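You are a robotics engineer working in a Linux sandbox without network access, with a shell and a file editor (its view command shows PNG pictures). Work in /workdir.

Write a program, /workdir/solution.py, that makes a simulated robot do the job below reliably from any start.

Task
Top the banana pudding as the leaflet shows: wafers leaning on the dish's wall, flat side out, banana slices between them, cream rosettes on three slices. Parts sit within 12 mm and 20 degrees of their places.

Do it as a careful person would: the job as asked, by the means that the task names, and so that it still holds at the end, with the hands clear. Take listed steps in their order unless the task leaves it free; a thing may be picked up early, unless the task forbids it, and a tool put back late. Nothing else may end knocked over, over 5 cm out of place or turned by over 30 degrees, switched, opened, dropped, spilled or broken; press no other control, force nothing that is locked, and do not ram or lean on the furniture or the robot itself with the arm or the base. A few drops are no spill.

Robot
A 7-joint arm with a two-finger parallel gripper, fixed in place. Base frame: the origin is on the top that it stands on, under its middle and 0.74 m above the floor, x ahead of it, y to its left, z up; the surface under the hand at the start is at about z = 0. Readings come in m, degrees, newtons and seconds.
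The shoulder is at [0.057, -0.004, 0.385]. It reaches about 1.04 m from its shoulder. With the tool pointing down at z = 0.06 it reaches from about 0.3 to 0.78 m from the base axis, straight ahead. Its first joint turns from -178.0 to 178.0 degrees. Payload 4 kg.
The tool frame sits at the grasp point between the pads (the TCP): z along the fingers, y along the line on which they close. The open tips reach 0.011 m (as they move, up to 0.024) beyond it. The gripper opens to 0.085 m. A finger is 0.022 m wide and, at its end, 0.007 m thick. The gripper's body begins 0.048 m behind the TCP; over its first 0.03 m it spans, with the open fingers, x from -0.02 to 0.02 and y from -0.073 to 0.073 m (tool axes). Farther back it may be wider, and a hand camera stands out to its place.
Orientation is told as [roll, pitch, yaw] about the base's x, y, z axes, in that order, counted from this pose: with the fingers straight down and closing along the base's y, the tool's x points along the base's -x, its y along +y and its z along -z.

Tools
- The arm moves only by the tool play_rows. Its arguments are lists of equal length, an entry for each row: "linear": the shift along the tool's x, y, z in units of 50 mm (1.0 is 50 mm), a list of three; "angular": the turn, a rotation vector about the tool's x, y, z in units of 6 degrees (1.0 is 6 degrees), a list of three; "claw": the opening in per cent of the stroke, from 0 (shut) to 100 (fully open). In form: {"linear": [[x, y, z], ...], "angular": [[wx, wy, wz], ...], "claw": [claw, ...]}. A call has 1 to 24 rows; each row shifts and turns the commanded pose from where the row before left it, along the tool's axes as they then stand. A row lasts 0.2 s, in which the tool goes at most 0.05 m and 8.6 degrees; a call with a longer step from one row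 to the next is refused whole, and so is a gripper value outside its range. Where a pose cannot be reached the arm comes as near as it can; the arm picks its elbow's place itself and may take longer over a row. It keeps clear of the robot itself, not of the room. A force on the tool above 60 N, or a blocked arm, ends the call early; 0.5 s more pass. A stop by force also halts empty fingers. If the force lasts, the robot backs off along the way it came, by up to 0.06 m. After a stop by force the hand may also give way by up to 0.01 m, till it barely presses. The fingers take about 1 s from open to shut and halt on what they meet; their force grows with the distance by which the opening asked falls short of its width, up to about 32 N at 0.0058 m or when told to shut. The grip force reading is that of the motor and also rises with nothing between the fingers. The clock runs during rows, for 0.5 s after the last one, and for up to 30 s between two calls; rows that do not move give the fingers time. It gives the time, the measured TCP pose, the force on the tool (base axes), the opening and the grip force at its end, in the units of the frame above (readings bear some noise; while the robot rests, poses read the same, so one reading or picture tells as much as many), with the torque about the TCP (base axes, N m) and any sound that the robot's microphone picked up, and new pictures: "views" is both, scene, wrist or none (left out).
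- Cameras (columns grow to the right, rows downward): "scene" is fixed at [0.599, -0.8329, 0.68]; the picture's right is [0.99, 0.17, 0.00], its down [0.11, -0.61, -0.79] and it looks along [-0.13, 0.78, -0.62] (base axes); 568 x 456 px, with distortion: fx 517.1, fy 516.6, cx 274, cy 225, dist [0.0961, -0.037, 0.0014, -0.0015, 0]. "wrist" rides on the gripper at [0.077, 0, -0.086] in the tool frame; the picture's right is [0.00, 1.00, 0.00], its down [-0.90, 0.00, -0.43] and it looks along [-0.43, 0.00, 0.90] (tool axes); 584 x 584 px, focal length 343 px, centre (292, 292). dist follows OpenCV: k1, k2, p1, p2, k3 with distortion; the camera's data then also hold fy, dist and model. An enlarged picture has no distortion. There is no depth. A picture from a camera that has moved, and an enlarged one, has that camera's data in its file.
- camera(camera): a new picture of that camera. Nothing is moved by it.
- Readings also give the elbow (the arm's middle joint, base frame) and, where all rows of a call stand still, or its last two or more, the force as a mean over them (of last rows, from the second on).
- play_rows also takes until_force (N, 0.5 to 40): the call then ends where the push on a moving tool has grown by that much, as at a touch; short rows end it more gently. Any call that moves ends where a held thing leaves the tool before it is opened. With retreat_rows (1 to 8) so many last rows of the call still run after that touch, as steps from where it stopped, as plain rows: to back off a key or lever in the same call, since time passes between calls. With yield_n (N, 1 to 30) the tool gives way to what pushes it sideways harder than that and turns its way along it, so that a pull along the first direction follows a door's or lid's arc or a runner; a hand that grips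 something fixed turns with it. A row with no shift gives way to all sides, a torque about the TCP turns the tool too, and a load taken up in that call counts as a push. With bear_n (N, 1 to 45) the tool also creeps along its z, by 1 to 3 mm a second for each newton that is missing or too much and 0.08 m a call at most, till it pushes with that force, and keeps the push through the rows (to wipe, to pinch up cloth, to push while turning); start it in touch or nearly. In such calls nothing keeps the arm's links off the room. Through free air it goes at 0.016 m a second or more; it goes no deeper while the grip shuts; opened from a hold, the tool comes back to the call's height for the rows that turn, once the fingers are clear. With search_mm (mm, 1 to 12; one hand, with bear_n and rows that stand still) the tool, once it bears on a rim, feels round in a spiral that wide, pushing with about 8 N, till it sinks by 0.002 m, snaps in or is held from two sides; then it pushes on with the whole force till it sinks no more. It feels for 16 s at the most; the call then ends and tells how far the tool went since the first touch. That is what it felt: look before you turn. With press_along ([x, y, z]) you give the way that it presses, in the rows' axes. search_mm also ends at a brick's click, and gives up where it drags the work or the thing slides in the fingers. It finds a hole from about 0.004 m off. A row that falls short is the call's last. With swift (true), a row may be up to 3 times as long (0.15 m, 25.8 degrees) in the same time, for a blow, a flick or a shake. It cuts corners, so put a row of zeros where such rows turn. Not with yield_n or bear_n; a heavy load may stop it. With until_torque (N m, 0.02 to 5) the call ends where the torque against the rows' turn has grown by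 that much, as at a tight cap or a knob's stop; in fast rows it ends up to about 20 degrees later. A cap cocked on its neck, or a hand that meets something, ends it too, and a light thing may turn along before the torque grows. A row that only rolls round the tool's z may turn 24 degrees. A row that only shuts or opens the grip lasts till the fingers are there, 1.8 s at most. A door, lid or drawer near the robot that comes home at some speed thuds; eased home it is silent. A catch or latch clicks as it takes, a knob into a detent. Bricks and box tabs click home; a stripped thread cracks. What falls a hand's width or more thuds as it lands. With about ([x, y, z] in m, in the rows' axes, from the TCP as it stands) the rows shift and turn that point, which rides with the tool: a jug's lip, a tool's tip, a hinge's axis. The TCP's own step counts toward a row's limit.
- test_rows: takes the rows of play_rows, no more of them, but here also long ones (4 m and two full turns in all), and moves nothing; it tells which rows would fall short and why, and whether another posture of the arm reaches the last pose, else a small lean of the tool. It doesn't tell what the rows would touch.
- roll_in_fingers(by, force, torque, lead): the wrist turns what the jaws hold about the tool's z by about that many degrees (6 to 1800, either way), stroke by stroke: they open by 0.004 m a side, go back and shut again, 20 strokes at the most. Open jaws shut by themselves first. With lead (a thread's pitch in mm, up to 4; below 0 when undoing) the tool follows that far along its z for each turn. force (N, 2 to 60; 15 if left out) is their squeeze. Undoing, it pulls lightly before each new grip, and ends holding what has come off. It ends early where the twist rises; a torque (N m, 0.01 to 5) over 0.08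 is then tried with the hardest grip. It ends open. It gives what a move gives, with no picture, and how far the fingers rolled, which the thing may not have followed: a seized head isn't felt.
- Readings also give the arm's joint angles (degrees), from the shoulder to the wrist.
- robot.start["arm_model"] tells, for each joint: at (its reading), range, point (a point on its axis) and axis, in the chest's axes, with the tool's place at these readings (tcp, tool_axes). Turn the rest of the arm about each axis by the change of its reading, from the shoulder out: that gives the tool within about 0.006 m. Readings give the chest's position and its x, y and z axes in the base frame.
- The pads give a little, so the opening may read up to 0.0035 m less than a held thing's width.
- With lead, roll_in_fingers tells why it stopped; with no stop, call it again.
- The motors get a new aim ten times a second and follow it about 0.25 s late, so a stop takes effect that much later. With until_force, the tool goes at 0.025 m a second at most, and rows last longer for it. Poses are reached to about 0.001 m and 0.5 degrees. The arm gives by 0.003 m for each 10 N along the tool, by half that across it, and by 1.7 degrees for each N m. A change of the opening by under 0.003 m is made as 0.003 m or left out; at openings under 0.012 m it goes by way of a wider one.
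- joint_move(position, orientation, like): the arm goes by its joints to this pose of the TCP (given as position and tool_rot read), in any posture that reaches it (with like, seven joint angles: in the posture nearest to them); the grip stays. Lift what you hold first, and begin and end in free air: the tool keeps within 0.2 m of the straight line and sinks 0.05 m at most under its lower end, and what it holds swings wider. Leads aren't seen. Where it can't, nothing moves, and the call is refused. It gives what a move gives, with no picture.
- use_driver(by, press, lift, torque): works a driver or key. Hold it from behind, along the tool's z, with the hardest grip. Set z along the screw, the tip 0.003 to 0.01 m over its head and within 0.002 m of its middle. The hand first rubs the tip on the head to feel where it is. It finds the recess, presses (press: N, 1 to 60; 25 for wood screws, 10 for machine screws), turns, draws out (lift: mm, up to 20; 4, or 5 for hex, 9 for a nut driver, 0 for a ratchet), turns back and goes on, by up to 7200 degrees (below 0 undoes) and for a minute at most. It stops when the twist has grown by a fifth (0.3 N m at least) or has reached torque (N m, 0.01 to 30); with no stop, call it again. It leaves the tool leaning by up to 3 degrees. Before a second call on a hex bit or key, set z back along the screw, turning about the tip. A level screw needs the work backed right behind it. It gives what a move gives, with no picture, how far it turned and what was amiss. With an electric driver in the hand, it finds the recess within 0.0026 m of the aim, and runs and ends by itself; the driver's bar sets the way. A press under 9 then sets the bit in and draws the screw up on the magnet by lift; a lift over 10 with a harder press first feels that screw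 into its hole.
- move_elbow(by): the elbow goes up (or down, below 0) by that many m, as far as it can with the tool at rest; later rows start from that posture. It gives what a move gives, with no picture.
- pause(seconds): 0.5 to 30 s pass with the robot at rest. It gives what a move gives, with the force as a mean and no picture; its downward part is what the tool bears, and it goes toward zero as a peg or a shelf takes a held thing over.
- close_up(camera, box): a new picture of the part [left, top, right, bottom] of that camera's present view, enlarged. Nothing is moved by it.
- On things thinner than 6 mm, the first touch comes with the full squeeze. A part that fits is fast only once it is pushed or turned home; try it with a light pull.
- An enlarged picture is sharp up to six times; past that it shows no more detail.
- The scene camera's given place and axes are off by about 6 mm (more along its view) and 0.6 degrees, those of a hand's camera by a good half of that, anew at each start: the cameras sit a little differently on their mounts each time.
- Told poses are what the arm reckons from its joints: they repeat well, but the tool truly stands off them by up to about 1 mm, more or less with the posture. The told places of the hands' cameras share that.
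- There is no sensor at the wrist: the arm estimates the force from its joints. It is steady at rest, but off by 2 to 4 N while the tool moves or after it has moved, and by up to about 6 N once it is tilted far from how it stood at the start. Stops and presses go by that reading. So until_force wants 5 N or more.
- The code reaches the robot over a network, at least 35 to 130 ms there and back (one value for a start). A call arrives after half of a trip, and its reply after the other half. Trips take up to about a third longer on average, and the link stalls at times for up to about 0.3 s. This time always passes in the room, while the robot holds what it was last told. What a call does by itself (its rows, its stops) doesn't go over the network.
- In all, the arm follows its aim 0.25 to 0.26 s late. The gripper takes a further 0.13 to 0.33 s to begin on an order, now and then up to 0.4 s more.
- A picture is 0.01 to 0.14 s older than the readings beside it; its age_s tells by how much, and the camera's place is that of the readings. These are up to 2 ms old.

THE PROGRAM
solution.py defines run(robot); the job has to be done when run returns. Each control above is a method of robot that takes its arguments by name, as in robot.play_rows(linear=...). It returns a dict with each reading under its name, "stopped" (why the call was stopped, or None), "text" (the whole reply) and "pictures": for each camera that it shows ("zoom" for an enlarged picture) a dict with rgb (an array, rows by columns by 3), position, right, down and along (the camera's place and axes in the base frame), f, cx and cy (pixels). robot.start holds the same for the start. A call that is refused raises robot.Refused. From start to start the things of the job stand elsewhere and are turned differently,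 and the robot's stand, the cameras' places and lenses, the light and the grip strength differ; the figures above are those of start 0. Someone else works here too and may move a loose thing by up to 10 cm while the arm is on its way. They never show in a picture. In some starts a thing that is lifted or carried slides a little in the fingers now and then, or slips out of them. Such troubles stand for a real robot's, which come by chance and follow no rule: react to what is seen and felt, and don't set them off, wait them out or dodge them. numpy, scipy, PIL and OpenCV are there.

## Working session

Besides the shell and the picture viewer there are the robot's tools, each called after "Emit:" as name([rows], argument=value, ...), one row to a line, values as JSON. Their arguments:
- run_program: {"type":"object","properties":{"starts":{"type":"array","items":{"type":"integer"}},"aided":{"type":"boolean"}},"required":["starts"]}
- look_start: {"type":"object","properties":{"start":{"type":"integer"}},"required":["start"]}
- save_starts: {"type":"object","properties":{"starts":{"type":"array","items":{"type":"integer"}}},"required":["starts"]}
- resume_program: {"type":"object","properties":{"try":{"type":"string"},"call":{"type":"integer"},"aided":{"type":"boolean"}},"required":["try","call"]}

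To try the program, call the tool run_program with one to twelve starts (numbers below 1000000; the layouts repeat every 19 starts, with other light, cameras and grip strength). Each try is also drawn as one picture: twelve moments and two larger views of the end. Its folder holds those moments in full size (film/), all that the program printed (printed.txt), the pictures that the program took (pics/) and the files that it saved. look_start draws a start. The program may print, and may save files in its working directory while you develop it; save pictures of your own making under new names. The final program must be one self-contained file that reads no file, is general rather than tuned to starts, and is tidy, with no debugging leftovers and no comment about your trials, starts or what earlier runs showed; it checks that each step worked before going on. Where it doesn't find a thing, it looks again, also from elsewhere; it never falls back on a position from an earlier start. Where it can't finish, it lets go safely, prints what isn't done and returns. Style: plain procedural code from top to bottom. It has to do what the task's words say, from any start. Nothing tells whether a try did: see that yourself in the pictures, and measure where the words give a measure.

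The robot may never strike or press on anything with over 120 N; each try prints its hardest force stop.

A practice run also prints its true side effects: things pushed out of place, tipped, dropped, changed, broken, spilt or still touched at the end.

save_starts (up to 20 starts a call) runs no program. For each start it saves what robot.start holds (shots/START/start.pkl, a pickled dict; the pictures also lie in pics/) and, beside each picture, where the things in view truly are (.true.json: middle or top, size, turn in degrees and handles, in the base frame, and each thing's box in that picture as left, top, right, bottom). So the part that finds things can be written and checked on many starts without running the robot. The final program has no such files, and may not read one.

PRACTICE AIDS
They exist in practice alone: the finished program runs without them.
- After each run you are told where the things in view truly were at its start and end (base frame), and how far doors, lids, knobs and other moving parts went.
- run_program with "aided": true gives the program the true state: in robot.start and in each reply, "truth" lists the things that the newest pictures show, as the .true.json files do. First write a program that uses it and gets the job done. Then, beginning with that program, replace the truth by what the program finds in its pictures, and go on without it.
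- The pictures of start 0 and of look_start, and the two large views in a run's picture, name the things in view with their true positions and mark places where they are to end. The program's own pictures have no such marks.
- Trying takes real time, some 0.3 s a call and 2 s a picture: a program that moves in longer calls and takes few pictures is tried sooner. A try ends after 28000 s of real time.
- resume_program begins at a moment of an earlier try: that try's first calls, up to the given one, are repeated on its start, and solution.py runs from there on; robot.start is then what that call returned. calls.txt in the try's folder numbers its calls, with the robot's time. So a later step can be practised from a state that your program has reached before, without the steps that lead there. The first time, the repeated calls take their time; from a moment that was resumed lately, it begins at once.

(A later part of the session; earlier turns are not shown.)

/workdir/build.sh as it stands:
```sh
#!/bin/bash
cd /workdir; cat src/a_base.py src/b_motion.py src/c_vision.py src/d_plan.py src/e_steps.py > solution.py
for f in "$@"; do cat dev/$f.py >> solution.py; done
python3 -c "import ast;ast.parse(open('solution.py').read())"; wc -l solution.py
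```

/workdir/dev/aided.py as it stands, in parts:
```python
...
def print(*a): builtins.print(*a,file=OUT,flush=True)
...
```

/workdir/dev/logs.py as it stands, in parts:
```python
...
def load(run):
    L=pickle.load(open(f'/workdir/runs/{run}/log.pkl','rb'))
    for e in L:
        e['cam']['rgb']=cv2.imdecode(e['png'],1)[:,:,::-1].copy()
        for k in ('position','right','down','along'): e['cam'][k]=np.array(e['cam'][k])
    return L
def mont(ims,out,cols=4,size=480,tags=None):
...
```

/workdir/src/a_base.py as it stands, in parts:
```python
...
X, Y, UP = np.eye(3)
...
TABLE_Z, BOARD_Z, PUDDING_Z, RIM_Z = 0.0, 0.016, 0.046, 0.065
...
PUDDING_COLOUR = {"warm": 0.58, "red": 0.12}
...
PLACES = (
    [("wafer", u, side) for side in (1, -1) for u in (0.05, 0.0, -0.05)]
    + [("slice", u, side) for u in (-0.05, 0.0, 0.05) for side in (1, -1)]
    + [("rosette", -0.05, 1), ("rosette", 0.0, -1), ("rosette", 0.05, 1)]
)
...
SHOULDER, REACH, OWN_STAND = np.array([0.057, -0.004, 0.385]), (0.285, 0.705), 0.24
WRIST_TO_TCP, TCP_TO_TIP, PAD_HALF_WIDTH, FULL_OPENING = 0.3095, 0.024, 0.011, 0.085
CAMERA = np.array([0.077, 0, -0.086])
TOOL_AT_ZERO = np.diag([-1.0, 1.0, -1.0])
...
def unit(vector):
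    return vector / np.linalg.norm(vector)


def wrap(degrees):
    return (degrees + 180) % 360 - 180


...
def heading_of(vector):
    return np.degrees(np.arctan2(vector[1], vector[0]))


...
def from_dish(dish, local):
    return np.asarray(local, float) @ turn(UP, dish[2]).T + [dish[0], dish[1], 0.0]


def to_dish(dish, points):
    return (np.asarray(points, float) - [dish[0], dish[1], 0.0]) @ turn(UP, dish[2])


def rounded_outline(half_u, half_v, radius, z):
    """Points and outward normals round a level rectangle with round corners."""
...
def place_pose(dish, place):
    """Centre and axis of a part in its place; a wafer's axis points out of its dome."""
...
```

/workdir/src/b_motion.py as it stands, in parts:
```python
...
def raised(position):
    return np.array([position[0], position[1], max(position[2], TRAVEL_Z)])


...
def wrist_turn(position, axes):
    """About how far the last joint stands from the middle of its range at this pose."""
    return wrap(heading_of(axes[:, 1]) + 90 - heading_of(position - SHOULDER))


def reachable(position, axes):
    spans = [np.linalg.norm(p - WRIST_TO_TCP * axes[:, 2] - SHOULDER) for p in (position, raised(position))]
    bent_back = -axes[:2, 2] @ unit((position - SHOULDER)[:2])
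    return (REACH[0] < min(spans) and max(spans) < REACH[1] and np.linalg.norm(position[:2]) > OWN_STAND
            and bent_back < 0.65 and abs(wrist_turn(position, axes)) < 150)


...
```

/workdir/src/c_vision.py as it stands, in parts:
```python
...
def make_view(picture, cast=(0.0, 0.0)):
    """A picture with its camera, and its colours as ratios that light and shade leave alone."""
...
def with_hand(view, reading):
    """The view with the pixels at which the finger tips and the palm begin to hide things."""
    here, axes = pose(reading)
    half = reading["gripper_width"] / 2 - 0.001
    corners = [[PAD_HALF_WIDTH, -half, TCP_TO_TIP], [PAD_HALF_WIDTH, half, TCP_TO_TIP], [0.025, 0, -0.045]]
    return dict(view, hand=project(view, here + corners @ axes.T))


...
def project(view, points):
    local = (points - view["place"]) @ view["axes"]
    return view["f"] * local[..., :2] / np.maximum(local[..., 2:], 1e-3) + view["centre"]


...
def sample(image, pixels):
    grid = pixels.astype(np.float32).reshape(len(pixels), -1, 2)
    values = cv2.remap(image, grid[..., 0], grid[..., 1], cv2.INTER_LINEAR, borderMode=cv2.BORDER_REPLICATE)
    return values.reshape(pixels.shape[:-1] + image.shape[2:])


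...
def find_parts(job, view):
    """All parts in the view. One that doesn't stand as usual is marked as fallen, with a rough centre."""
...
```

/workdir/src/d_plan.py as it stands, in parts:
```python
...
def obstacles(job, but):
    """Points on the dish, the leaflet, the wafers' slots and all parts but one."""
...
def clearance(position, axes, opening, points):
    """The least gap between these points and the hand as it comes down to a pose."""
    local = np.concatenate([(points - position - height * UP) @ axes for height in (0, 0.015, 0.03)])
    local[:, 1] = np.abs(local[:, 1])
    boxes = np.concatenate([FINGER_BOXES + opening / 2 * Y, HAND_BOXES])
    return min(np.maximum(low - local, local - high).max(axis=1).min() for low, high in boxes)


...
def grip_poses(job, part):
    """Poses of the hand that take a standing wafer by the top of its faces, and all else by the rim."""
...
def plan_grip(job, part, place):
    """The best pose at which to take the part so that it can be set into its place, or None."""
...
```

```bash
cd /workdir && ./build.sh && cp solution.py dev/solution_v1.py && cat dev/trace.py dev/drop.py dev/rep.py dev/lib.py
```

```text
941 solution.py


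# ======== development harness
import pickle, builtins, time as _time, traceback
np.set_printoptions(precision=1, suppress=True, linewidth=200)
_OUT = open("out.txt", "w"); _LOG = []; _J = {}
def say(*a): builtins.print(*a, file=_OUT, flush=True)
def _loc(p): return 1000 * to_dish(_J["job"]["bench"], p) if _J["job"]["bench"] is not None else 1000 * np.asarray(p)
def _tp(p): return p and "%s%s ax%s m%.2f" % (p["kind"], _loc(p["centre"]), np.round(100 * p["axis"] @ turn(UP, _J["job"]["bench"][2])), p["misfit"])
def _pose(g): return g and "%s h%.0f t%.0f l%.0f" % (_loc(g[0]), wrap(heading_of(g[1][:, 1]) + 90 - _J["job"]["dish"][2]), np.degrees(np.arcsin(g[1][2, 0])), np.degrees(np.arcsin(g[1][2, 1])))
def _truth(p):
    T = [t for t in _J.get("truth") or [] if p["kind"] in t["name"]]
    if not T: return ""
    t = min(T, key=lambda t: np.linalg.norm(t["centre"] - p["centre"]))
    return "true-seen %s tilt %s" % (_loc(t["centre"]) - _loc(p["centre"]), t.get("tilt"))
def _wrap(name, show):
    f = globals()[name]
    def g(*a, **k):
        if a and isinstance(a[0], dict) and "robot" in a[0]: _J["job"] = a[0]
        r = f(*a, **k); s = show(r, *a, **k)
        if s: say("%6.1f %s: %s" % (_J["job"]["reading"]["time"], name, s))
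        return r
    globals()[name] = g
def look(job):
    r = job["robot"].camera(camera="wrist"); c = r["pictures"]["wrist"]; _J["truth"] = r.get("truth")
    import sys as _s
    f = _s._getframe(1); tag = f.f_code.co_name + "<" + f.f_back.f_code.co_name
    _LOG.append(dict(tag="%.0f %s" % (r.get("time") or job["reading"]["time"], tag), truth=r.get("truth"), r={k: v for k, v in job["reading"].items() if k not in ("pictures", "truth", "text", "arm_model")},
                     job={k: job[k] for k in ("dish", "bench", "mount", "cast")}, cam={k: v for k, v in c.items() if k != "rgb"}, png=cv2.imencode(".png", c["rgb"][:, :, ::-1])[1]))
    return with_hand(remount(make_view(c, job["cast"]), job["mount"]), job["reading"])
_wrap("play", lambda r, job, lin, ang, **k: (r["stopped"] or "thud" in r["text"] or "crack" in r["text"]) and "STOP %s F%s %s %s" % (str(r["stopped"])[:70], np.array(r["wrist_force"]), _pose(pose(r)) if job["dish"] is not None else "", [l[:80] for l in r["text"].split("\n") if "thud" in l or "crack" in l]))
_wrap("move", lambda r, job, p, a, **k: (not r) and "FAILED to %s at %s %s" % (_pose((p, a)), _pose(pose(job["reading"])), job["reading"]["joint angles"]))
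_wrap("grip_force", lambda r, job: "%.2f -> %.1f/%.2f" % (1000 * job["opening"], 1000 * job["reading"]["gripper_width"], r))
_wrap("find_dish", lambda r, job: "%s" % (job["dish"] * [1000, 1000, 1]))
_wrap("calibrate", lambda r, job: "%s mount %s cast %s" % (job["dish"] * [1000, 1000, 1], 1000 * job["mount"], 100 * np.array(job["cast"])))
_wrap("follow_dish", lambda r, job, v: (not r or np.abs((job["dish"] - job["bench"]) * [1000, 1000, 2]).max() > 1.5) and "%s %s" % (r, (job["dish"] - job["bench"]) * [1000, 1000, 1]))
_wrap("see_again", lambda r, job, p: "%s -> %s %s" % (_tp(p), _tp(r), _truth(r or p)))
_wrap("plan_grip", lambda r, job, p, pl: r is None and "NONE for %s" % _tp(p))
_wrap("close_in", lambda r, job, p, pl: "%s %s" % (pl, r and _pose(r[1])))
_wrap("squeeze", lambda r, job, p: not r and "FAILED")
_wrap("shows_between_fingers", lambda r, *a: "%s" % r)
def _slide(job, part, grip):
    p, R = pose(job["reading"]); T = [t for t in _J.get("truth") or [] if part["kind"] in t["name"] and np.linalg.norm(t["centre"] - p) < 0.06]
    return "(%.0f,%.0f)" % tuple((1000 * ((T[0]["centre"] - p) @ R - (part["centre"] - grip[0]) @ grip[1]))[[0, 2]]) if T else ""
_wrap("slide_in_fingers", lambda r, job, v, part, grip: "%s%s" % (r if r is None else round(1000 * r, 1), _slide(job, part, grip)))
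_wrap("set_down", lambda r, job, p, rel: "%s %s" % (r, _pose(rel)))
_wrap("inspect_dish", lambda r, job, e: "%d filled; %s; missing %s" % (len(job["filled"]), e and _tp(job["filled"].get(e[0])), [p for p in e if p not in job["filled"]]))
_run = run
def run(robot):
    try: _run(robot)
    except BaseException: say(traceback.format_exc()); raise
    finally: pickle.dump(_LOG, open("log.pkl", "wb"))


# ======== injected drops
_move = move; _D = dict(rng=None, n=0, last=None, when=None)
def move(job, position, axes, *a, **k):
    if _D["rng"] is None: _D["rng"] = np.random.default_rng(int(abs(job["robot"].start["pictures"]["wrist"]["rgb"].astype(float).sum())) % 100000)
    rng = _D["rng"]
    if job["held"] is not None:
        if _D["last"] is not job["held"]:
            _D["last"] = job["held"]; _D["step"] = 0
            _D["when"] = rng.choice([0, 0, 0, 1, 1, 2, 3]) if rng.random() < DROP_RATE[job["held"][0]["kind"]] and _D["n"] < DROP_MOST else None
        if _D["when"] == _D["step"]:
            here, now = pose(job["reading"]); f = rng.uniform(0.2, 0.9); _D["n"] += 1
            _move(job, here + f * (position - here), now @ Rotation.from_rotvec(f * Rotation.from_matrix(now.T @ axes).as_rotvec()).as_matrix())
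            o = job["opening"]; jaws(job, o + 0.004); jaws(job, o + 0.004); jaws(job, o + 0.012); jaws(job, o)
            r = job["robot"].camera(camera="scene"); kind = job["held"][0]["kind"]
            say("       HARNESS drop %s at %s" % (kind, _pose(pose(job["reading"]))))
            _D["report"] = kind
        _D["step"] += 1
    return _move(job, position, axes, *a, **k)
_choose = choose_part
def choose_part(job, place):
    if _D.get("report"):
        T = {tuple(t["centre"]): t for e in _LOG[-3:] for t in e["truth"] or []}
        T.update({tuple(t["centre"]): t for t in job["robot"].camera(camera="scene").get("truth") or []})
        odd = [t for t in T.values() if t["name"].split()[-1] in SHAPES and not any(np.linalg.norm(t["centre"] - p["centre"]) < 0.006 for p in list(job["filled"].values()) + _D.get("parts", []))]
        say("       HARNESS now", [(t["name"].split()[-1], np.round(_loc(t["centre"])).tolist(), t.get("tilt")) for t in odd if t["name"].split()[-1] == _D["report"]]); _D["report"] = None
    r = _choose(job, place); _D["parts"] = [p for p in job["parts"] if p is not r]
    return r
DROP_RATE = dict(wafer=0.35, slice=0.35, rosette=0.5); DROP_MOST = 7
import sys,glob,re,numpy as np
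for d in sorted(glob.glob('/workdir/runs/%s_*'%sys.argv[1]),key=lambda d:int(d.split('start')[1])):
    try: L=open(d+'/out.txt').read().split('\n')
    except: continue
    sl=[l.split(': ')[1] for l in L if 'slide_in' in l]; G=[l for l in L if 'grip_force' in l]
    cal=[l for l in L if 'calibrate' in l]
    print(d.split('/')[-1],cal and cal[0][cal[0].index('mount'):],'grips',len(G),'slides',' '.join(sl))
    for i,l in enumerate(L):
        odd=any(k in l for k in('STOP','FAILED','NONE','None','False','follow_dish','shows_','Traceback','Error','HARNESS','put_back','fallen','right_')) or ('missing' in l and 'missing []' not in l) or ('find_dish' in l and i>0)
        m=re.search(r'grip_force: ([\d.]+) -> ([\d.]+)/([\d.]+)',l)
        if m and ((float(m[3])>6 and abs(float(m[1])-22)>1.5) or 28<float(m[1])<28.8): odd=True
        if odd: print('   ',l[:int(sys.argv[2]) if len(sys.argv)>2 else 170])
import sys,glob,pickle,time; sys.path.insert(0,'/workdir/dev')
from logs import *
exec(''.join(open(f).read() for f in sorted(glob.glob('/workdir/src/*.py'))))
np.set_printoptions(precision=1,suppress=True,linewidth=220)
def V(e): return with_hand(remount(make_view(e['cam'],e['job']['cast']),e['job']['mount']),e['r'])
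```

Emit:
run_program(starts=[101,102,103])

```text
start 101: the program ran to its end; ended at 676 s after 581 calls; force stops 0; side effects: none; picture: runs/023_start101/film.png
truly, at the start (base frame, m): large wafer middle [0.336, 0.194, 0.034], turned -45.0 degrees; thick banana slice middle [0.59, -0.272, 0.022], turned -45.0 degrees; large wafer middle [0.389, 0.141, 0.034], turned -45.0 degrees; thick banana slice middle [0.642, -0.303, 0.022], turned -78.0 degrees; large wafer middle [0.442, 0.088, 0.034], turned -45.0 degrees; thick banana slice middle [0.689, -0.371, 0.022], turned 65.0 degrees; large wafer middle [0.265, 0.124, 0.034], turned -45.0 degrees; thick banana slice middle [0.646, -0.196, 0.022], turned -25.0 degrees; large wafer middle [0.318, 0.071, 0.034], turned -45.0 degrees; thick banana slice middle [0.693, -0.269, 0.022], turned 175.0 degrees; large wafer middle [0.371, 0.018, 0.034], turned -45.0 degrees; thick banana slice middle [0.742, -0.318, 0.022], turned -130.0 degrees; frozen cream rosette middle [0.711, -0.152, 0.028], turned -45.0 degrees; frozen cream rosette middle [0.76, -0.202, 0.028], turned -45.0 degrees; frozen cream rosette middle [0.81, -0.251, 0.028], turned -45.0 degrees; pudding dish middle [0.534, -0.074, 0.041], turned -45.0 degrees
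truly, at the end (base frame, m): large wafer middle [0.545, 0.006, 0.065], turned -45.0 degrees; thick banana slice middle [0.518, -0.091, 0.052], turned -95.0 degrees; large wafer middle [0.579, -0.029, 0.065], turned -45.0 degrees; thick banana slice middle [0.586, -0.094, 0.052], turned -123.0 degrees; large wafer middle [0.614, -0.064, 0.065], turned -45.0 degrees; thick banana slice middle [0.555, -0.126, 0.052], turned 114.0 degrees; large wafer middle [0.453, -0.084, 0.065], turned -56.0 degrees; thick banana slice middle [0.514, -0.025, 0.052], turned -70.0 degrees; large wafer middle [0.489, -0.121, 0.065], turned -50.0 degrees; thick banana slice middle [0.484, -0.055, 0.052], turned -135.0 degrees; large wafer middle [0.523, -0.155, 0.065], turned -45.0 degrees; thick banana slice middle [0.55, -0.059, 0.052], turned -84.0 degrees; frozen cream rosette middle [0.515, -0.026, 0.069], turned -45.0 degrees; frozen cream rosette middle [0.521, -0.092, 0.069], turned -50.0 degrees; frozen cream rosette middle [0.586, -0.096, 0.069], turned -39.0 degrees; pudding dish middle [0.534, -0.074, 0.041], turned -45.0 degrees
The pudding is topped.

start 102: the program ran to its end; ended at 662 s after 557 calls; force stops 0; side effects: none; picture: runs/023_start102/film.png
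truly, at the start (base frame, m): large wafer middle [0.15, 0.325, 0.034], turned 0.0 degrees; thick banana slice middle [0.66, 0.175, 0.022], turned 0.0 degrees; large wafer middle [0.225, 0.325, 0.034], turned 0.0 degrees; thick banana slice middle [0.73, 0.175, 0.022], turned 55.0 degrees; large wafer middle [0.3, 0.325, 0.034], turned 0.0 degrees; thick banana slice middle [0.8, 0.175, 0.022], turned 110.0 degrees; large wafer middle [0.15, 0.225, 0.034], turned 0.0 degrees; thick banana slice middle [0.66, 0.25, 0.022], turned 165.0 degrees; large wafer middle [0.225, 0.225, 0.034], turned 0.0 degrees; thick banana slice middle [0.73, 0.25, 0.022], turned -140.0 degrees; large wafer middle [0.3, 0.225, 0.034], turned 0.0 degrees; thick banana slice middle [0.8, 0.25, 0.022], turned -85.0 degrees; frozen cream rosette middle [0.66, 0.345, 0.028], turned 0.0 degrees; frozen cream rosette middle [0.717, 0.344, 0.028], turned 63.0 degrees; frozen cream rosette middle [0.814, 0.348, 0.028], turned 101.0 degrees; pudding dish middle [0.48, 0.275, 0.041], turned 0.0 degrees
truly, at the end (base frame, m): large wafer middle [0.429, 0.339, 0.065], turned 0.0 degrees; thick banana slice middle [0.48, 0.254, 0.052], turned 45.0 degrees; large wafer middle [0.48, 0.339, 0.065], turned 0.0 degrees; thick banana slice middle [0.531, 0.297, 0.052], turned 99.0 degrees; large wafer middle [0.53, 0.339, 0.065], turned 0.0 degrees; thick banana slice middle [0.53, 0.254, 0.052], turned 55.0 degrees; large wafer middle [0.429, 0.21, 0.065], turned -11.0 degrees; thick banana slice middle [0.432, 0.297, 0.052], turned 120.0 degrees; large wafer middle [0.48, 0.21, 0.065], turned 0.0 degrees; thick banana slice middle [0.43, 0.253, 0.052], turned 170.0 degrees; large wafer middle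 [0.529, 0.21, 0.065], turned 0.0 degrees; thick banana slice middle [0.481, 0.297, 0.052], turned -130.0 degrees; frozen cream rosette middle [0.432, 0.299, 0.069], turned 1.0 degrees; frozen cream rosette middle [0.482, 0.254, 0.069], turned 61.0 degrees; frozen cream rosette middle [0.531, 0.297, 0.069], turned 93.0 degrees; pudding dish middle [0.48, 0.275, 0.041], turned 0.0 degrees
The pudding is topped.

start 103: the program ran to its end; ended at 702 s after 601 calls; force stops 0; side effects: none; picture: runs/023_start103/film.png
truly, at the start (base frame, m): large wafer middle [0.371, 0.159, 0.034], turned -45.0 degrees; thick banana slice middle [0.626, -0.308, 0.022], turned -45.0 degrees; large wafer middle [0.424, 0.106, 0.034], turned -45.0 degrees; thick banana slice middle [0.675, -0.357, 0.022], turned 10.0 degrees; large wafer middle [0.477, 0.053, 0.034], turned -45.0 degrees; thick banana slice middle [0.725, -0.407, 0.022], turned 65.0 degrees; large wafer middle [0.301, 0.088, 0.034], turned -45.0 degrees; thick banana slice middle [0.67, -0.274, 0.022], turned -133.0 degrees; large wafer middle [0.354, 0.035, 0.034], turned -45.0 degrees; thick banana slice middle [0.728, -0.304, 0.022], turned 175.0 degrees; large wafer middle [0.407, -0.018, 0.034], turned -45.0 degrees; thick banana slice middle [0.778, -0.354, 0.022], turned -130.0 degrees; frozen cream rosette middle [0.754, -0.193, 0.028], turned -57.0 degrees; frozen cream rosette middle [0.786, -0.23, 0.028], turned 126.0 degrees; frozen cream rosette middle [0.854, -0.305, 0.028], turned 138.0 degrees; pudding leaflet middle [0.761, 0.083, 0.133], turned -45.0 degrees
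truly, at the end (base frame, m): large wafer middle [0.579, -0.028, 0.065], turned -45.0 degrees; thick banana slice middle [0.555, -0.125, 0.052], turned 5.0 degrees; large wafer middle [0.614, -0.064, 0.065], turned -45.0 degrees; thick banana slice middle [0.621, -0.129, 0.052], turned 54.0 degrees; large wafer middle [0.65, -0.1, 0.064], turned -45.0 degrees; thick banana slice middle [0.589, -0.161, 0.052], turned 15.0 degrees; large wafer middle [0.488, -0.12, 0.065], turned -49.0 degrees; thick banana slice middle [0.518, -0.091, 0.052], turned -177.0 degrees; large wafer middle [0.524, -0.155, 0.064], turned -45.0 degrees; thick banana slice middle [0.551, -0.058, 0.052], turned -140.0 degrees; large wafer middle [0.559, -0.191, 0.065], turned -45.0 degrees; thick banana slice middle [0.584, -0.094, 0.052], turned -179.0 degrees; frozen cream rosette middle [0.55, -0.059, 0.069], turned -63.0 degrees; frozen cream rosette middle [0.769, -0.133, 0.028], turned 125.0 degrees; frozen cream rosette middle [0.554, -0.124, 0.069], turned 116.0 degrees; pudding dish middle [0.569, -0.11, 0.041], turned -45.0 degrees
Not done: the rosette at +50 mm in the far row.
```

View /workdir/runs/023_start103/film.png

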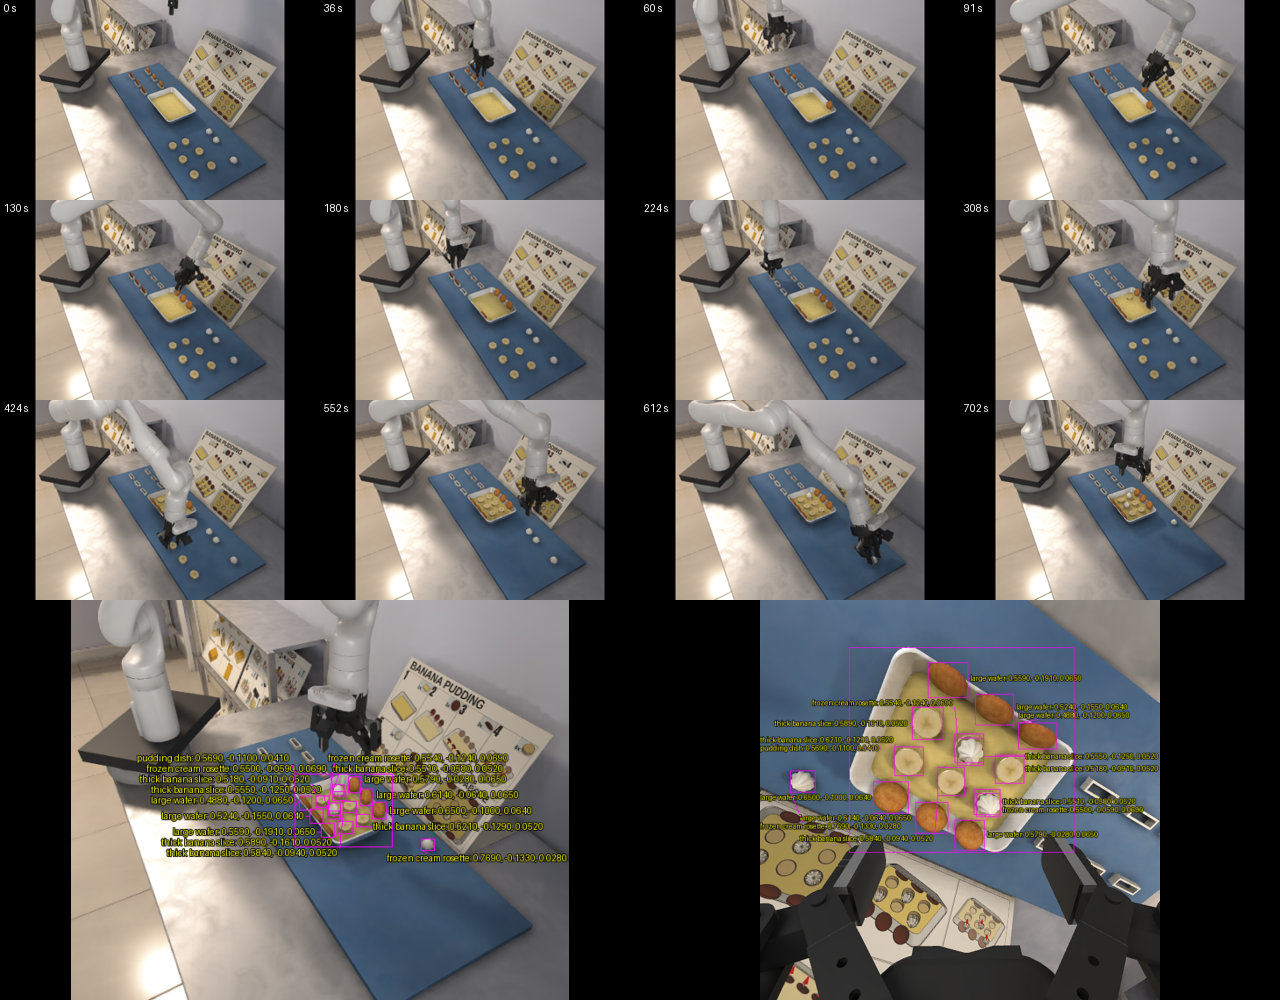

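```bash
cd /workdir && ls runs/023_start103 runs/023_start103/pics | tail -40 && tail -60 runs/023_start103/calls.txt | cut -c1-150 && cat dev/logs.py
```

```text
610_wrist.json
610_wrist.png
612_wrist.json
612_wrist.png
615_wrist.json
615_wrist.png
617_wrist.json
617_wrist.png
620_wrist.json
620_wrist.png
622_wrist.json
622_wrist.png
625_wrist.json
625_wrist.png
627_wrist.json
627_wrist.png
629_wrist.json
629_wrist.png
631_wrist.json
631_wrist.png
633_wrist.json
633_wrist.png
635_wrist.json
635_wrist.png
637_wrist.json
637_wrist.png
640_wrist.json
640_wrist.png
642_wrist.json
642_wrist.png
644_wrist.json
644_wrist.png
646_wrist.json
646_wrist.png
649_wrist.json
649_wrist.png
651_wrist.json
651_wrist.png
653_wrist.json
653_wrist.png
542 615.9 s play_rows
543 617.8 s play_rows
544 621.0 s play_rows
545 621.0 s camera
546 622.8 s play_rows
547 623.7 s play_rows
548 625.6 s play_rows
549 626.8 s play_rows
550 628.1 s play_rows
551 629.1 s play_rows
552 630.8 s play_rows
553 632.6 s play_rows
554 632.6 s camera
555 634.5 s play_rows
556 634.6 s camera
557 637.9 s play_rows
558 638.0 s camera
559 640.4 s play_rows
560 640.4 s camera
561 642.5 s play_rows
562 642.5 s camera
563 645.0 s play_rows
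564 645.0 s camera
565 648.2 s play_rows
566 648.2 s camera
567 652.4 s play_rows
568 653.3 s play_rows
569 653.4 s camera
570 658.1 s play_rows
571 658.2 s camera
572 658.9 s play_rows
573 661.1 s play_rows
574 661.1 s camera
575 663.6 s play_rows
576 663.6 s camera
577 667.5 s play_rows
578 667.5 s camera
579 670.1 s play_rows
580 670.1 s camera
581 673.5 s play_rows
582 673.5 s camera
583 676.1 s play_rows
584 676.1 s camera
585 678.2 s play_rows
586 678.2 s camera
587 680.7 s play_rows
588 680.7 s camera
589 683.7 s play_rows
590 683.7 s camera
591 688.1 s play_rows
592 688.1 s camera
593 692.7 s play_rows
594 692.7 s camera
595 693.5 s play_rows
596 695.6 s play_rows
597 695.7 s camera
598 698.2 s play_rows
599 698.2 s camera
600 702.3 s play_rows
601 702.4 s camera
import pickle,cv2,numpy as np,glob
def load(run):
    L=pickle.load(open(f'/workdir/runs/{run}/log.pkl','rb'))
    for e in L:
        e['cam']['rgb']=cv2.imdecode(e['png'],1)[:,:,::-1].copy()
        for k in ('position','right','down','along'): e['cam'][k]=np.array(e['cam'][k])
    return L
def mont(ims,out,cols=4,size=480,tags=None):
    g=[]
    for i,im in enumerate(ims):
        if im.ndim==2: im=cv2.cvtColor(np.clip(im,0,255).astype(np.uint8),cv2.COLOR_GRAY2RGB)
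        h,w=im.shape[:2]; k=size/max(h,w); im=cv2.resize(im,(int(w*k),int(h*k)),interpolation=cv2.INTER_AREA if k<1 else cv2.INTER_CUBIC)
        c=np.zeros((size,size,3),np.uint8); c[:im.shape[0],:im.shape[1]]=im[:,:,::-1]
        if tags: cv2.putText(c,str(tags[i]),(4,14),0,0.45,(0,255,255),1)
        g.append(c)
    while len(g)%cols: g.append(g[0]*0)
    cv2.imwrite(out,np.vstack([np.hstack(g[i:i+cols]) for i in range(0,len(g),cols)]))
```

```bash
cd /workdir && cat > /tmp/t1.py <<'E'
import sys; sys.path.insert(0,'/workdir/dev')
from lib import *
dish=np.array([0.569,-0.11,-45.])
job=dict(dish=dish,bench=dish,slots=[],parts=[],filled={},reading=dict(position=[0.569,-0.11,0.21],tool_rot=[0,0,135]))
for pl in PLACES[:-1]:
    c,a=place_pose(dish,pl); p=dict(kind=pl[0],centre=c,axis=a,floor=PUDDING_Z,fallen=False,misfit=0); job['parts'].append(p); job['filled'][pl]=p
part=dict(kind='rosette',centre=np.array([0.769,-0.133,0.028]),axis=UP,floor=BOARD_Z,fallen=False,misfit=0); job['parts'].append(part)
print(to_dish(dish,part['centre'])*1000)
print(plan_grip(job,part,PLACES[-1]))
pts=obstacles(job,part)
rows=[]
for pos,ax in grip_poses(job,part):
    h=wrap(heading_of(ax[:,1])+90-dish[2]); t=np.degrees(np.arcsin(ax[2,0]))
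    spans=[np.linalg.norm(p - WRIST_TO_TCP * ax[:, 2] - SHOULDER) for p in (pos, raised(pos))]
    g=clearance(pos,ax,0.037,pts[np.linalg.norm(pts-pos,axis=1)<0.25])
    if g>-0.004: rows.append((round(h),round(t),round(g*1000,1),np.round(spans,3),round(wrist_turn(pos,ax)),reachable(pos,ax)))
for r in rows: print(r)
E
python3 /tmp/t1.py | head -120; grep -h -o '"name": "pudding leaflet"[^}]*}' shots/0/pics/*.true.json | head -2; ls shots | tr '\n' ' '
```

```text
[157.7 125.2  28. ]
(array([ 0.8, -0.1,  0. ]), array([[ 0.7, -0.7,  0.1],
       [-0.7, -0.7, -0.1],
       [ 0.2,  0. , -1. ]]))
(0, -30, np.float64(18.8), array([0.9, 0.9]), -34, np.False_)
(0, -20, np.float64(18.8), array([0.8, 0.8]), -35, np.False_)
(0, -10, np.float64(18.8), array([0.8, 0.8]), -35, np.False_)
(0, 0, np.float64(18.8), array([0.7, 0.7]), -35, np.False_)
(0, 10, np.float64(18.8), array([0.7, 0.7]), -35, np.True_)
(0, 20, np.float64(18.1), array([0.6, 0.6]), -35, np.True_)
(0, 30, np.float64(14.1), array([0.6, 0.6]), -35, np.True_)
(0, 40, np.float64(0.0), array([0.6, 0.6]), -35, np.True_)
(15, -30, np.float64(10.0), array([0.9, 0.9]), -20, np.False_)
(15, -20, np.float64(13.8), array([0.8, 0.8]), -20, np.False_)
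(15, -10, np.float64(16.7), array([0.8, 0.8]), -20, np.False_)
(15, 0, np.float64(17.3), array([0.7, 0.7]), -20, np.False_)
(15, 10, np.float64(20.6), array([0.7, 0.7]), -20, np.True_)
(15, 20, np.float64(20.6), array([0.6, 0.6]), -20, np.True_)
(15, 30, np.float64(17.8), array([0.6, 0.6]), -20, np.True_)
(15, 40, np.float64(6.2), array([0.5, 0.5]), -20, np.True_)
(30, -30, np.float64(3.4), array([0.9, 0.9]), -5, np.False_)
(30, -20, np.float64(6.0), array([0.8, 0.8]), -5, np.False_)
(30, -10, np.float64(16.4), array([0.8, 0.8]), -5, np.False_)
(30, 0, np.float64(17.3), array([0.7, 0.7]), -5, np.False_)
(30, 10, np.float64(18.3), array([0.7, 0.7]), -5, np.True_)
(30, 20, np.float64(19.3), array([0.6, 0.6]), -5, np.True_)
(30, 30, np.float64(17.4), array([0.6, 0.6]), -5, np.True_)
(30, 40, np.float64(6.2), array([0.5, 0.5]), -5, np.True_)
(45, -20, np.float64(-2.4), array([0.8, 0.8]), 10, np.False_)
(45, -10, np.float64(10.4), array([0.8, 0.8]), 10, np.False_)
(45, 0, np.float64(15.6), array([0.7, 0.7]), 10, np.False_)
(45, 10, np.float64(19.0), array([0.7, 0.7]), 10, np.True_)
(45, 20, np.float64(19.0), array([0.6, 0.6]), 10, np.True_)
(45, 30, np.float64(17.8), array([0.6, 0.6]), 10, np.True_)
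(45, 40, np.float64(5.5), array([0.5, 0.5]), 10, np.True_)
(60, -10, np.float64(-3.7), array([0.8, 0.8]), 25, np.False_)
(60, 0, np.float64(14.2), array([0.7, 0.7]), 25, np.False_)
(60, 10, np.float64(24.1), array([0.7, 0.7]), 25, np.True_)
(60, 20, np.float64(20.5), array([0.6, 0.6]), 25, np.True_)
(60, 30, np.float64(12.5), array([0.6, 0.6]), 25, np.True_)
(75, -10, np.float64(-3.0), array([0.8, 0.8]), 40, np.False_)
(75, 0, np.float64(13.4), array([0.7, 0.7]), 40, np.False_)
(75, 10, np.float64(24.7), array([0.7, 0.7]), 40, np.True_)
(75, 20, np.float64(18.1), array([0.6, 0.6]), 40, np.True_)
(75, 30, np.float64(12.5), array([0.6, 0.6]), 41, np.True_)
(75, 40, np.float64(6.2), array([0.6, 0.6]), 41, np.True_)
(90, -10, np.float64(-2.7), array([0.8, 0.8]), 55, np.False_)
(90, 0, np.float64(14.2), array([0.7, 0.7]), 55, np.False_)
(90, 10, np.float64(20.8), array([0.7, 0.7]), 56, np.True_)
(90, 20, np.float64(16.7), array([0.7, 0.7]), 55, np.True_)
(90, 30, np.float64(7.6), array([0.7, 0.6]), 56, np.True_)
(90, 40, np.float64(1.3), array([0.6, 0.6]), 56, np.True_)
(105, -10, np.float64(-3.7), array([0.7, 0.7]), 70, np.False_)
(105, 0, np.float64(12.2), array([0.7, 0.7]), 70, np.False_)
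(105, 10, np.float64(19.0), array([0.7, 0.7]), 71, np.False_)
(105, 20, np.float64(14.0), array([0.7, 0.7]), 71, np.True_)
(105, 30, np.float64(8.0), array([0.7, 0.7]), 71, np.True_)
(105, 40, np.float64(1.7), array([0.7, 0.7]), 71, np.True_)
(105, 50, np.float64(1.4), array([0.7, 0.7]), 71, np.True_)
(105, 60, np.float64(1.6), array([0.7, 0.7]), 72, np.False_)
(120, -10, np.float64(0.1), array([0.7, 0.7]), 85, np.False_)
(120, 0, np.float64(14.2), array([0.7, 0.7]), 85, np.False_)
(120, 10, np.float64(19.3), array([0.7, 0.7]), 86, np.False_)
(120, 20, np.float64(16.4), array([0.7, 0.7]), 86, np.False_)
(120, 30, np.float64(15.1), array([0.7, 0.7]), 86, np.False_)
(120, 40, np.float64(15.1), array([0.7, 0.7]), 86, np.False_)
(120, 50, np.float64(15.1), array([0.8, 0.7]), 86, np.False_)
(120, 60, np.float64(17.0), array([0.8, 0.8]), 87, np.False_)
(135, -10, np.float64(10.9), array([0.7, 0.7]), 100, np.False_)
(135, 0, np.float64(15.8), array([0.7, 0.7]), 100, np.False_)
(135, 10, np.float64(21.7), array([0.7, 0.7]), 101, np.False_)
(135, 20, np.float64(18.8), array([0.8, 0.8]), 101, np.False_)
(135, 30, np.float64(21.9), array([0.8, 0.8]), 101, np.False_)
(135, 40, np.float64(24.0), array([0.8, 0.8]), 101, np.False_)
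(135, 50, np.float64(24.6), array([0.8, 0.8]), 101, np.False_)
(135, 60, np.float64(23.4), array([0.8, 0.8]), 102, np.False_)
(150, -30, np.float64(2.3), array([0.7, 0.7]), 115, np.True_)
(150, -20, np.float64(6.7), array([0.7, 0.7]), 115, np.True_)
(150, -10, np.float64(15.4), array([0.7, 0.7]), 115, np.True_)
(150, 0, np.float64(16.7), array([0.7, 0.7]), 115, np.False_)
(150, 10, np.float64(16.7), array([0.8, 0.8]), 116, np.False_)
(150, 20, np.float64(17.9), array([0.8, 0.8]), 116, np.False_)
(150, 30, np.float64(21.8), array([0.8, 0.8]), 116, np.False_)
(150, 40, np.float64(22.8), array([0.8, 0.8]), 116, np.False_)
(150, 50, np.float64(20.8), array([0.9, 0.9]), 116, np.False_)
(150, 60, np.float64(18.3), array([0.9, 0.9]), 116, np.False_)
(165, -30, np.float64(6.5), array([0.6, 0.6]), 130, np.True_)
(165, -20, np.float64(13.2), array([0.7, 0.7]), 130, np.True_)
(165, -10, np.float64(17.9), array([0.7, 0.7]), 130, np.True_)
(165, 0, np.float64(17.7), array([0.7, 0.7]), 130, np.False_)
(165, 10, np.float64(19.7), array([0.8, 0.8]), 131, np.False_)
(165, 20, np.float64(19.8), array([0.8, 0.8]), 130, np.False_)
(165, 30, np.float64(17.7), array([0.8, 0.8]), 131, np.False_)
(165, 40, np.float64(16.9), array([0.9, 0.9]), 131, np.False_)
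(165, 50, np.float64(18.1), array([0.9, 0.9]), 131, np.False_)
(165, 60, np.float64(14.3), array([1. , 0.9]), 131, np.False_)
(-180, -30, np.float64(14.1), array([0.6, 0.6]), 145, np.True_)
(-180, -20, np.float64(18.1), array([0.6, 0.6]), 145, np.True_)
(-180, -10, np.float64(18.8), array([0.7, 0.7]), 145, np.True_)
(-180, 0, np.float64(18.8), array([0.7, 0.7]), 145, np.False_)
(-180, 10, np.float64(18.8), array([0.8, 0.8]), 145, np.False_)
(-180, 20, np.float64(18.8), array([0.8, 0.8]), 145, np.False_)
(-180, 30, np.float64(18.8), array([0.9, 0.9]), 146, np.False_)
(-180, 40, np.float64(16.8), array([0.9, 0.9]), 146, np.False_)
(-180, 50, np.float64(7.1), array([1. , 0.9]), 146, np.False_)
(-180, 60, np.float64(6.9), array([1., 1.]), 146, np.False_)
(-165, -10, np.float64(13.1), array([0.7, 0.7]), 160, np.False_)
(-165, 0, np.float64(17.3), array([0.7, 0.7]), 160, np.False_)
(-165, 10, np.float64(16.7), array([0.8, 0.8]), 160, np.False_)
(-165, 20, np.float64(13.8), array([0.8, 0.8]), 160, np.False_)
(-165, 30, np.float64(10.0), array([0.9, 0.9]), 160, np.False_)
(-165, 40, np.float64(5.8), array([0.9, 0.9]), 161, np.False_)
(-150, -10, np.float64(12.9), array([0.7, 0.7]), 175, np.False_)
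(-150, 0, np.float64(17.3), array([0.7, 0.7]), 175, np.False_)
(-150, 10, np.float64(16.4), array([0.8, 0.8]), 175, np.False_)
(-150, 20, np.float64(14.7), array([0.8, 0.8]), 175, np.False_)
(-150, 30, np.float64(5.8), array([0.9, 0.9]), 175, np.False_)
(-150, 40, np.float64(-2.0), array([0.9, 0.9]), 175, np.False_)
(-135, -20, np.float64(5.0), array([0.6, 0.6]), -170, np.False_)
(-135, -10, np.float64(15.0), array([0.7, 0.7]), -170, np.False_)
0 1 10 11 12 13 14 15 16 17 18 2 3 4 5 6 7 8 9 Exception ignored on flushing sys.stdout:
BrokenPipeError: [Errno 32] Broken pipe
```

```bash
cd /workdir && cat runs/023_start103/pics/653_wrist.json | head -30 | tr -d '\n '; echo; cat >> dev/lib.py <<'E'
import json
def picview(path,cast=(0,0),width=0.085):
    c=json.load(open(path[:-4]+'.json')); c['rgb']=cv2.imread(path)[:,:,::-1].copy()
    v=make_view(c,cast); ty=v['axes'][:,0]; tz=unit(0.9*v['axes'][:,2]-0.43*v['axes'][:,1]); tx=np.cross(ty,tz); ax=np.c_[tx,ty,tz]
    r=dict(position=v['place']-ax@CAMERA,tool_rot=Rotation.from_matrix(ax@TOOL_AT_ZERO).as_euler('xyz',degrees=True),gripper_width=width)
    return with_hand(v,r)
E
cat > /tmp/t2.py <<'E'
import sys; sys.path.insert(0,'/workdir/dev')
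from lib import *
dish=np.array([0.569,-0.11,-45.])
job=dict(dish=dish,bench=dish,slots=[],parts=[],filled={})
P=sorted(glob.glob('/workdir/runs/023_start103/pics/*_wrist.png'))
v=picview(P[2]); pud=project(v, from_dish(dish, rounded_outline(0.06, 0.04, 0.01, PUDDING_Z)[0]))
cast=[np.median(sample(v[n], pud)) - u for n,u in PUDDING_COLOUR.items()]; print(cast)
ims=[];tags=[]
for p in P[-26:-10]:
    v=picview(p,cast); ps=find_parts(job,v)
    print(p[-13:],[(q['kind'],np.round(1000*to_dish(dish,q['centre'])).tolist(),round(q['misfit'],2),q['floor']) for q in ps if q['centre'][2]<0.045])
    ims.append(v['rgb'].astype(np.uint8)); tags.append(p[-13:])
mont(ims[:12],'/tmp/m.png',4,380,tags)
E
python3 /tmp/t2.py
```

```text
{"position":[0.5478,-0.1837,0.2953],"right":[-0.9653,0.2612,0.0032],"down":[0.2367,0.8695,0.4334],"along":[0.1104,0.4191,-0.9012],"f":343.2,"cx":292.0,"cy":292.0,"age_s":0.033}
[np.float32(0.033744633), np.float32(0.0029040053)]
575_wrist.png [('rosette', [338.0, 61.0, 28.0], np.float64(0.4), 0.016), ('rosette', [159.0, 120.0, 28.0], np.float64(0.51), 0.016)]
579_wrist.png [('rosette', [343.0, 61.0, 28.0], np.float64(0.32), 0.016)]
595_wrist.png []
604_wrist.png []
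606_wrist.png [('rosette', [158.0, 120.0, 28.0], np.float64(0.39), 0.016)]
608_wrist.png []
610_wrist.png []
612_wrist.png []
615_wrist.png []
617_wrist.png []
620_wrist.png []
622_wrist.png []
625_wrist.png []
627_wrist.png []
629_wrist.png [('rosette', [153.0, 121.0, 28.0], np.float64(0.26), 0.016)]
631_wrist.png [('rosette', [159.0, 120.0, 28.0], np.float64(0.57), 0.016)]
```

View /tmp/m.png

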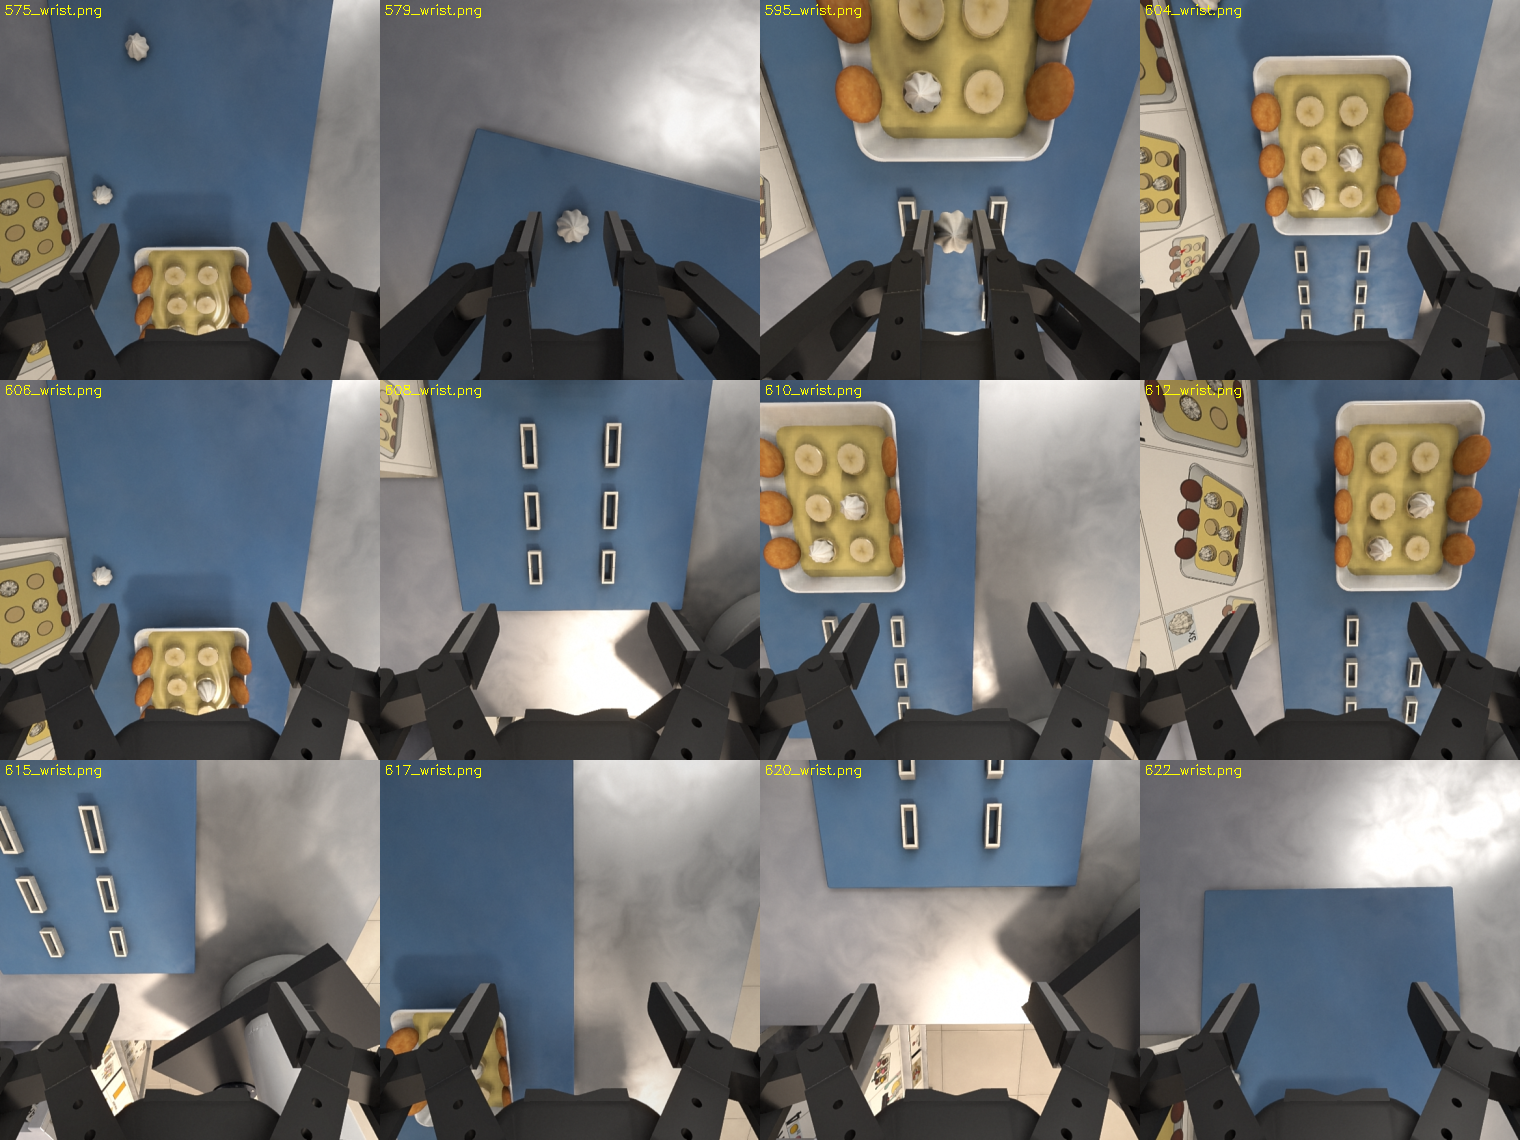

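```bash
cd /workdir && cat >> dev/trace.py <<'E'
_plan_grip = plan_grip
def plan_grip(job, part, place):
    r = _plan_grip(job, part, place)
    if r is None:
        _LOG.append(dict(_LOG[-1], tag="plan none", plan=({k: v for k, v in job.items() if k not in ("robot", "reading")}, {k: job["reading"][k] for k in ("position", "tool_rot")}, part, place)))
        _LOG[-1]["plan"] = pickle.loads(pickle.dumps(_LOG[-1]["plan"]))
    return r
E
./build.sh trace
```

```text
1000 solution.py
```

Emit:
run_program(starts=[103], aided=true)

```text
start 103: the program ran to its end; ended at 608 s after 529 calls; force stops 0; side effects: none; picture: runs/024_start103/film.png
truly, at the start (base frame, m): large wafer middle [0.371, 0.159, 0.034], turned -45.0 degrees; thick banana slice middle [0.626, -0.308, 0.022], turned -45.0 degrees; large wafer middle [0.424, 0.106, 0.034], turned -45.0 degrees; thick banana slice middle [0.675, -0.357, 0.022], turned 10.0 degrees; large wafer middle [0.477, 0.053, 0.034], turned -45.0 degrees; thick banana slice middle [0.725, -0.407, 0.022], turned 65.0 degrees; large wafer middle [0.301, 0.088, 0.034], turned -45.0 degrees; thick banana slice middle [0.67, -0.274, 0.022], turned -133.0 degrees; large wafer middle [0.354, 0.035, 0.034], turned -45.0 degrees; thick banana slice middle [0.728, -0.304, 0.022], turned 175.0 degrees; large wafer middle [0.407, -0.018, 0.034], turned -45.0 degrees; thick banana slice middle [0.778, -0.354, 0.022], turned -130.0 degrees; frozen cream rosette middle [0.754, -0.193, 0.028], turned -57.0 degrees; frozen cream rosette middle [0.786, -0.23, 0.028], turned 126.0 degrees; frozen cream rosette middle [0.854, -0.305, 0.028], turned 138.0 degrees; pudding leaflet middle [0.761, 0.083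, 0.133], turned -45.0 degrees
truly, at the end (base frame, m): large wafer middle [0.579, -0.028, 0.065], turned -45.0 degrees; thick banana slice middle [0.555, -0.125, 0.052], turned 0.0 degrees; large wafer middle [0.615, -0.064, 0.065], turned -45.0 degrees; thick banana slice middle [0.62, -0.129, 0.052], turned 54.0 degrees; large wafer middle [0.65, -0.099, 0.065], turned -45.0 degrees; thick banana slice middle [0.588, -0.162, 0.052], turned 10.0 degrees; large wafer middle [0.488, -0.12, 0.065], turned -49.0 degrees; thick banana slice middle [0.521, -0.089, 0.052], turned -87.0 degrees; large wafer middle [0.524, -0.154, 0.064], turned -45.0 degrees; thick banana slice middle [0.55, -0.057, 0.052], turned -140.0 degrees; large wafer middle [0.559, -0.19, 0.064], turned -45.0 degrees; thick banana slice middle [0.585, -0.095, 0.052], turned -179.0 degrees; frozen cream rosette middle [0.55, -0.059, 0.069], turned -66.0 degrees; frozen cream rosette middle [0.556, -0.124, 0.069], turned 127.0 degrees; frozen cream rosette middle [0.621, -0.13, 0.069], turned 117.0 degrees; pudding dish middle [0.569, -0.11, 0.041], turned -45.0 degrees
The pudding is topped.
```

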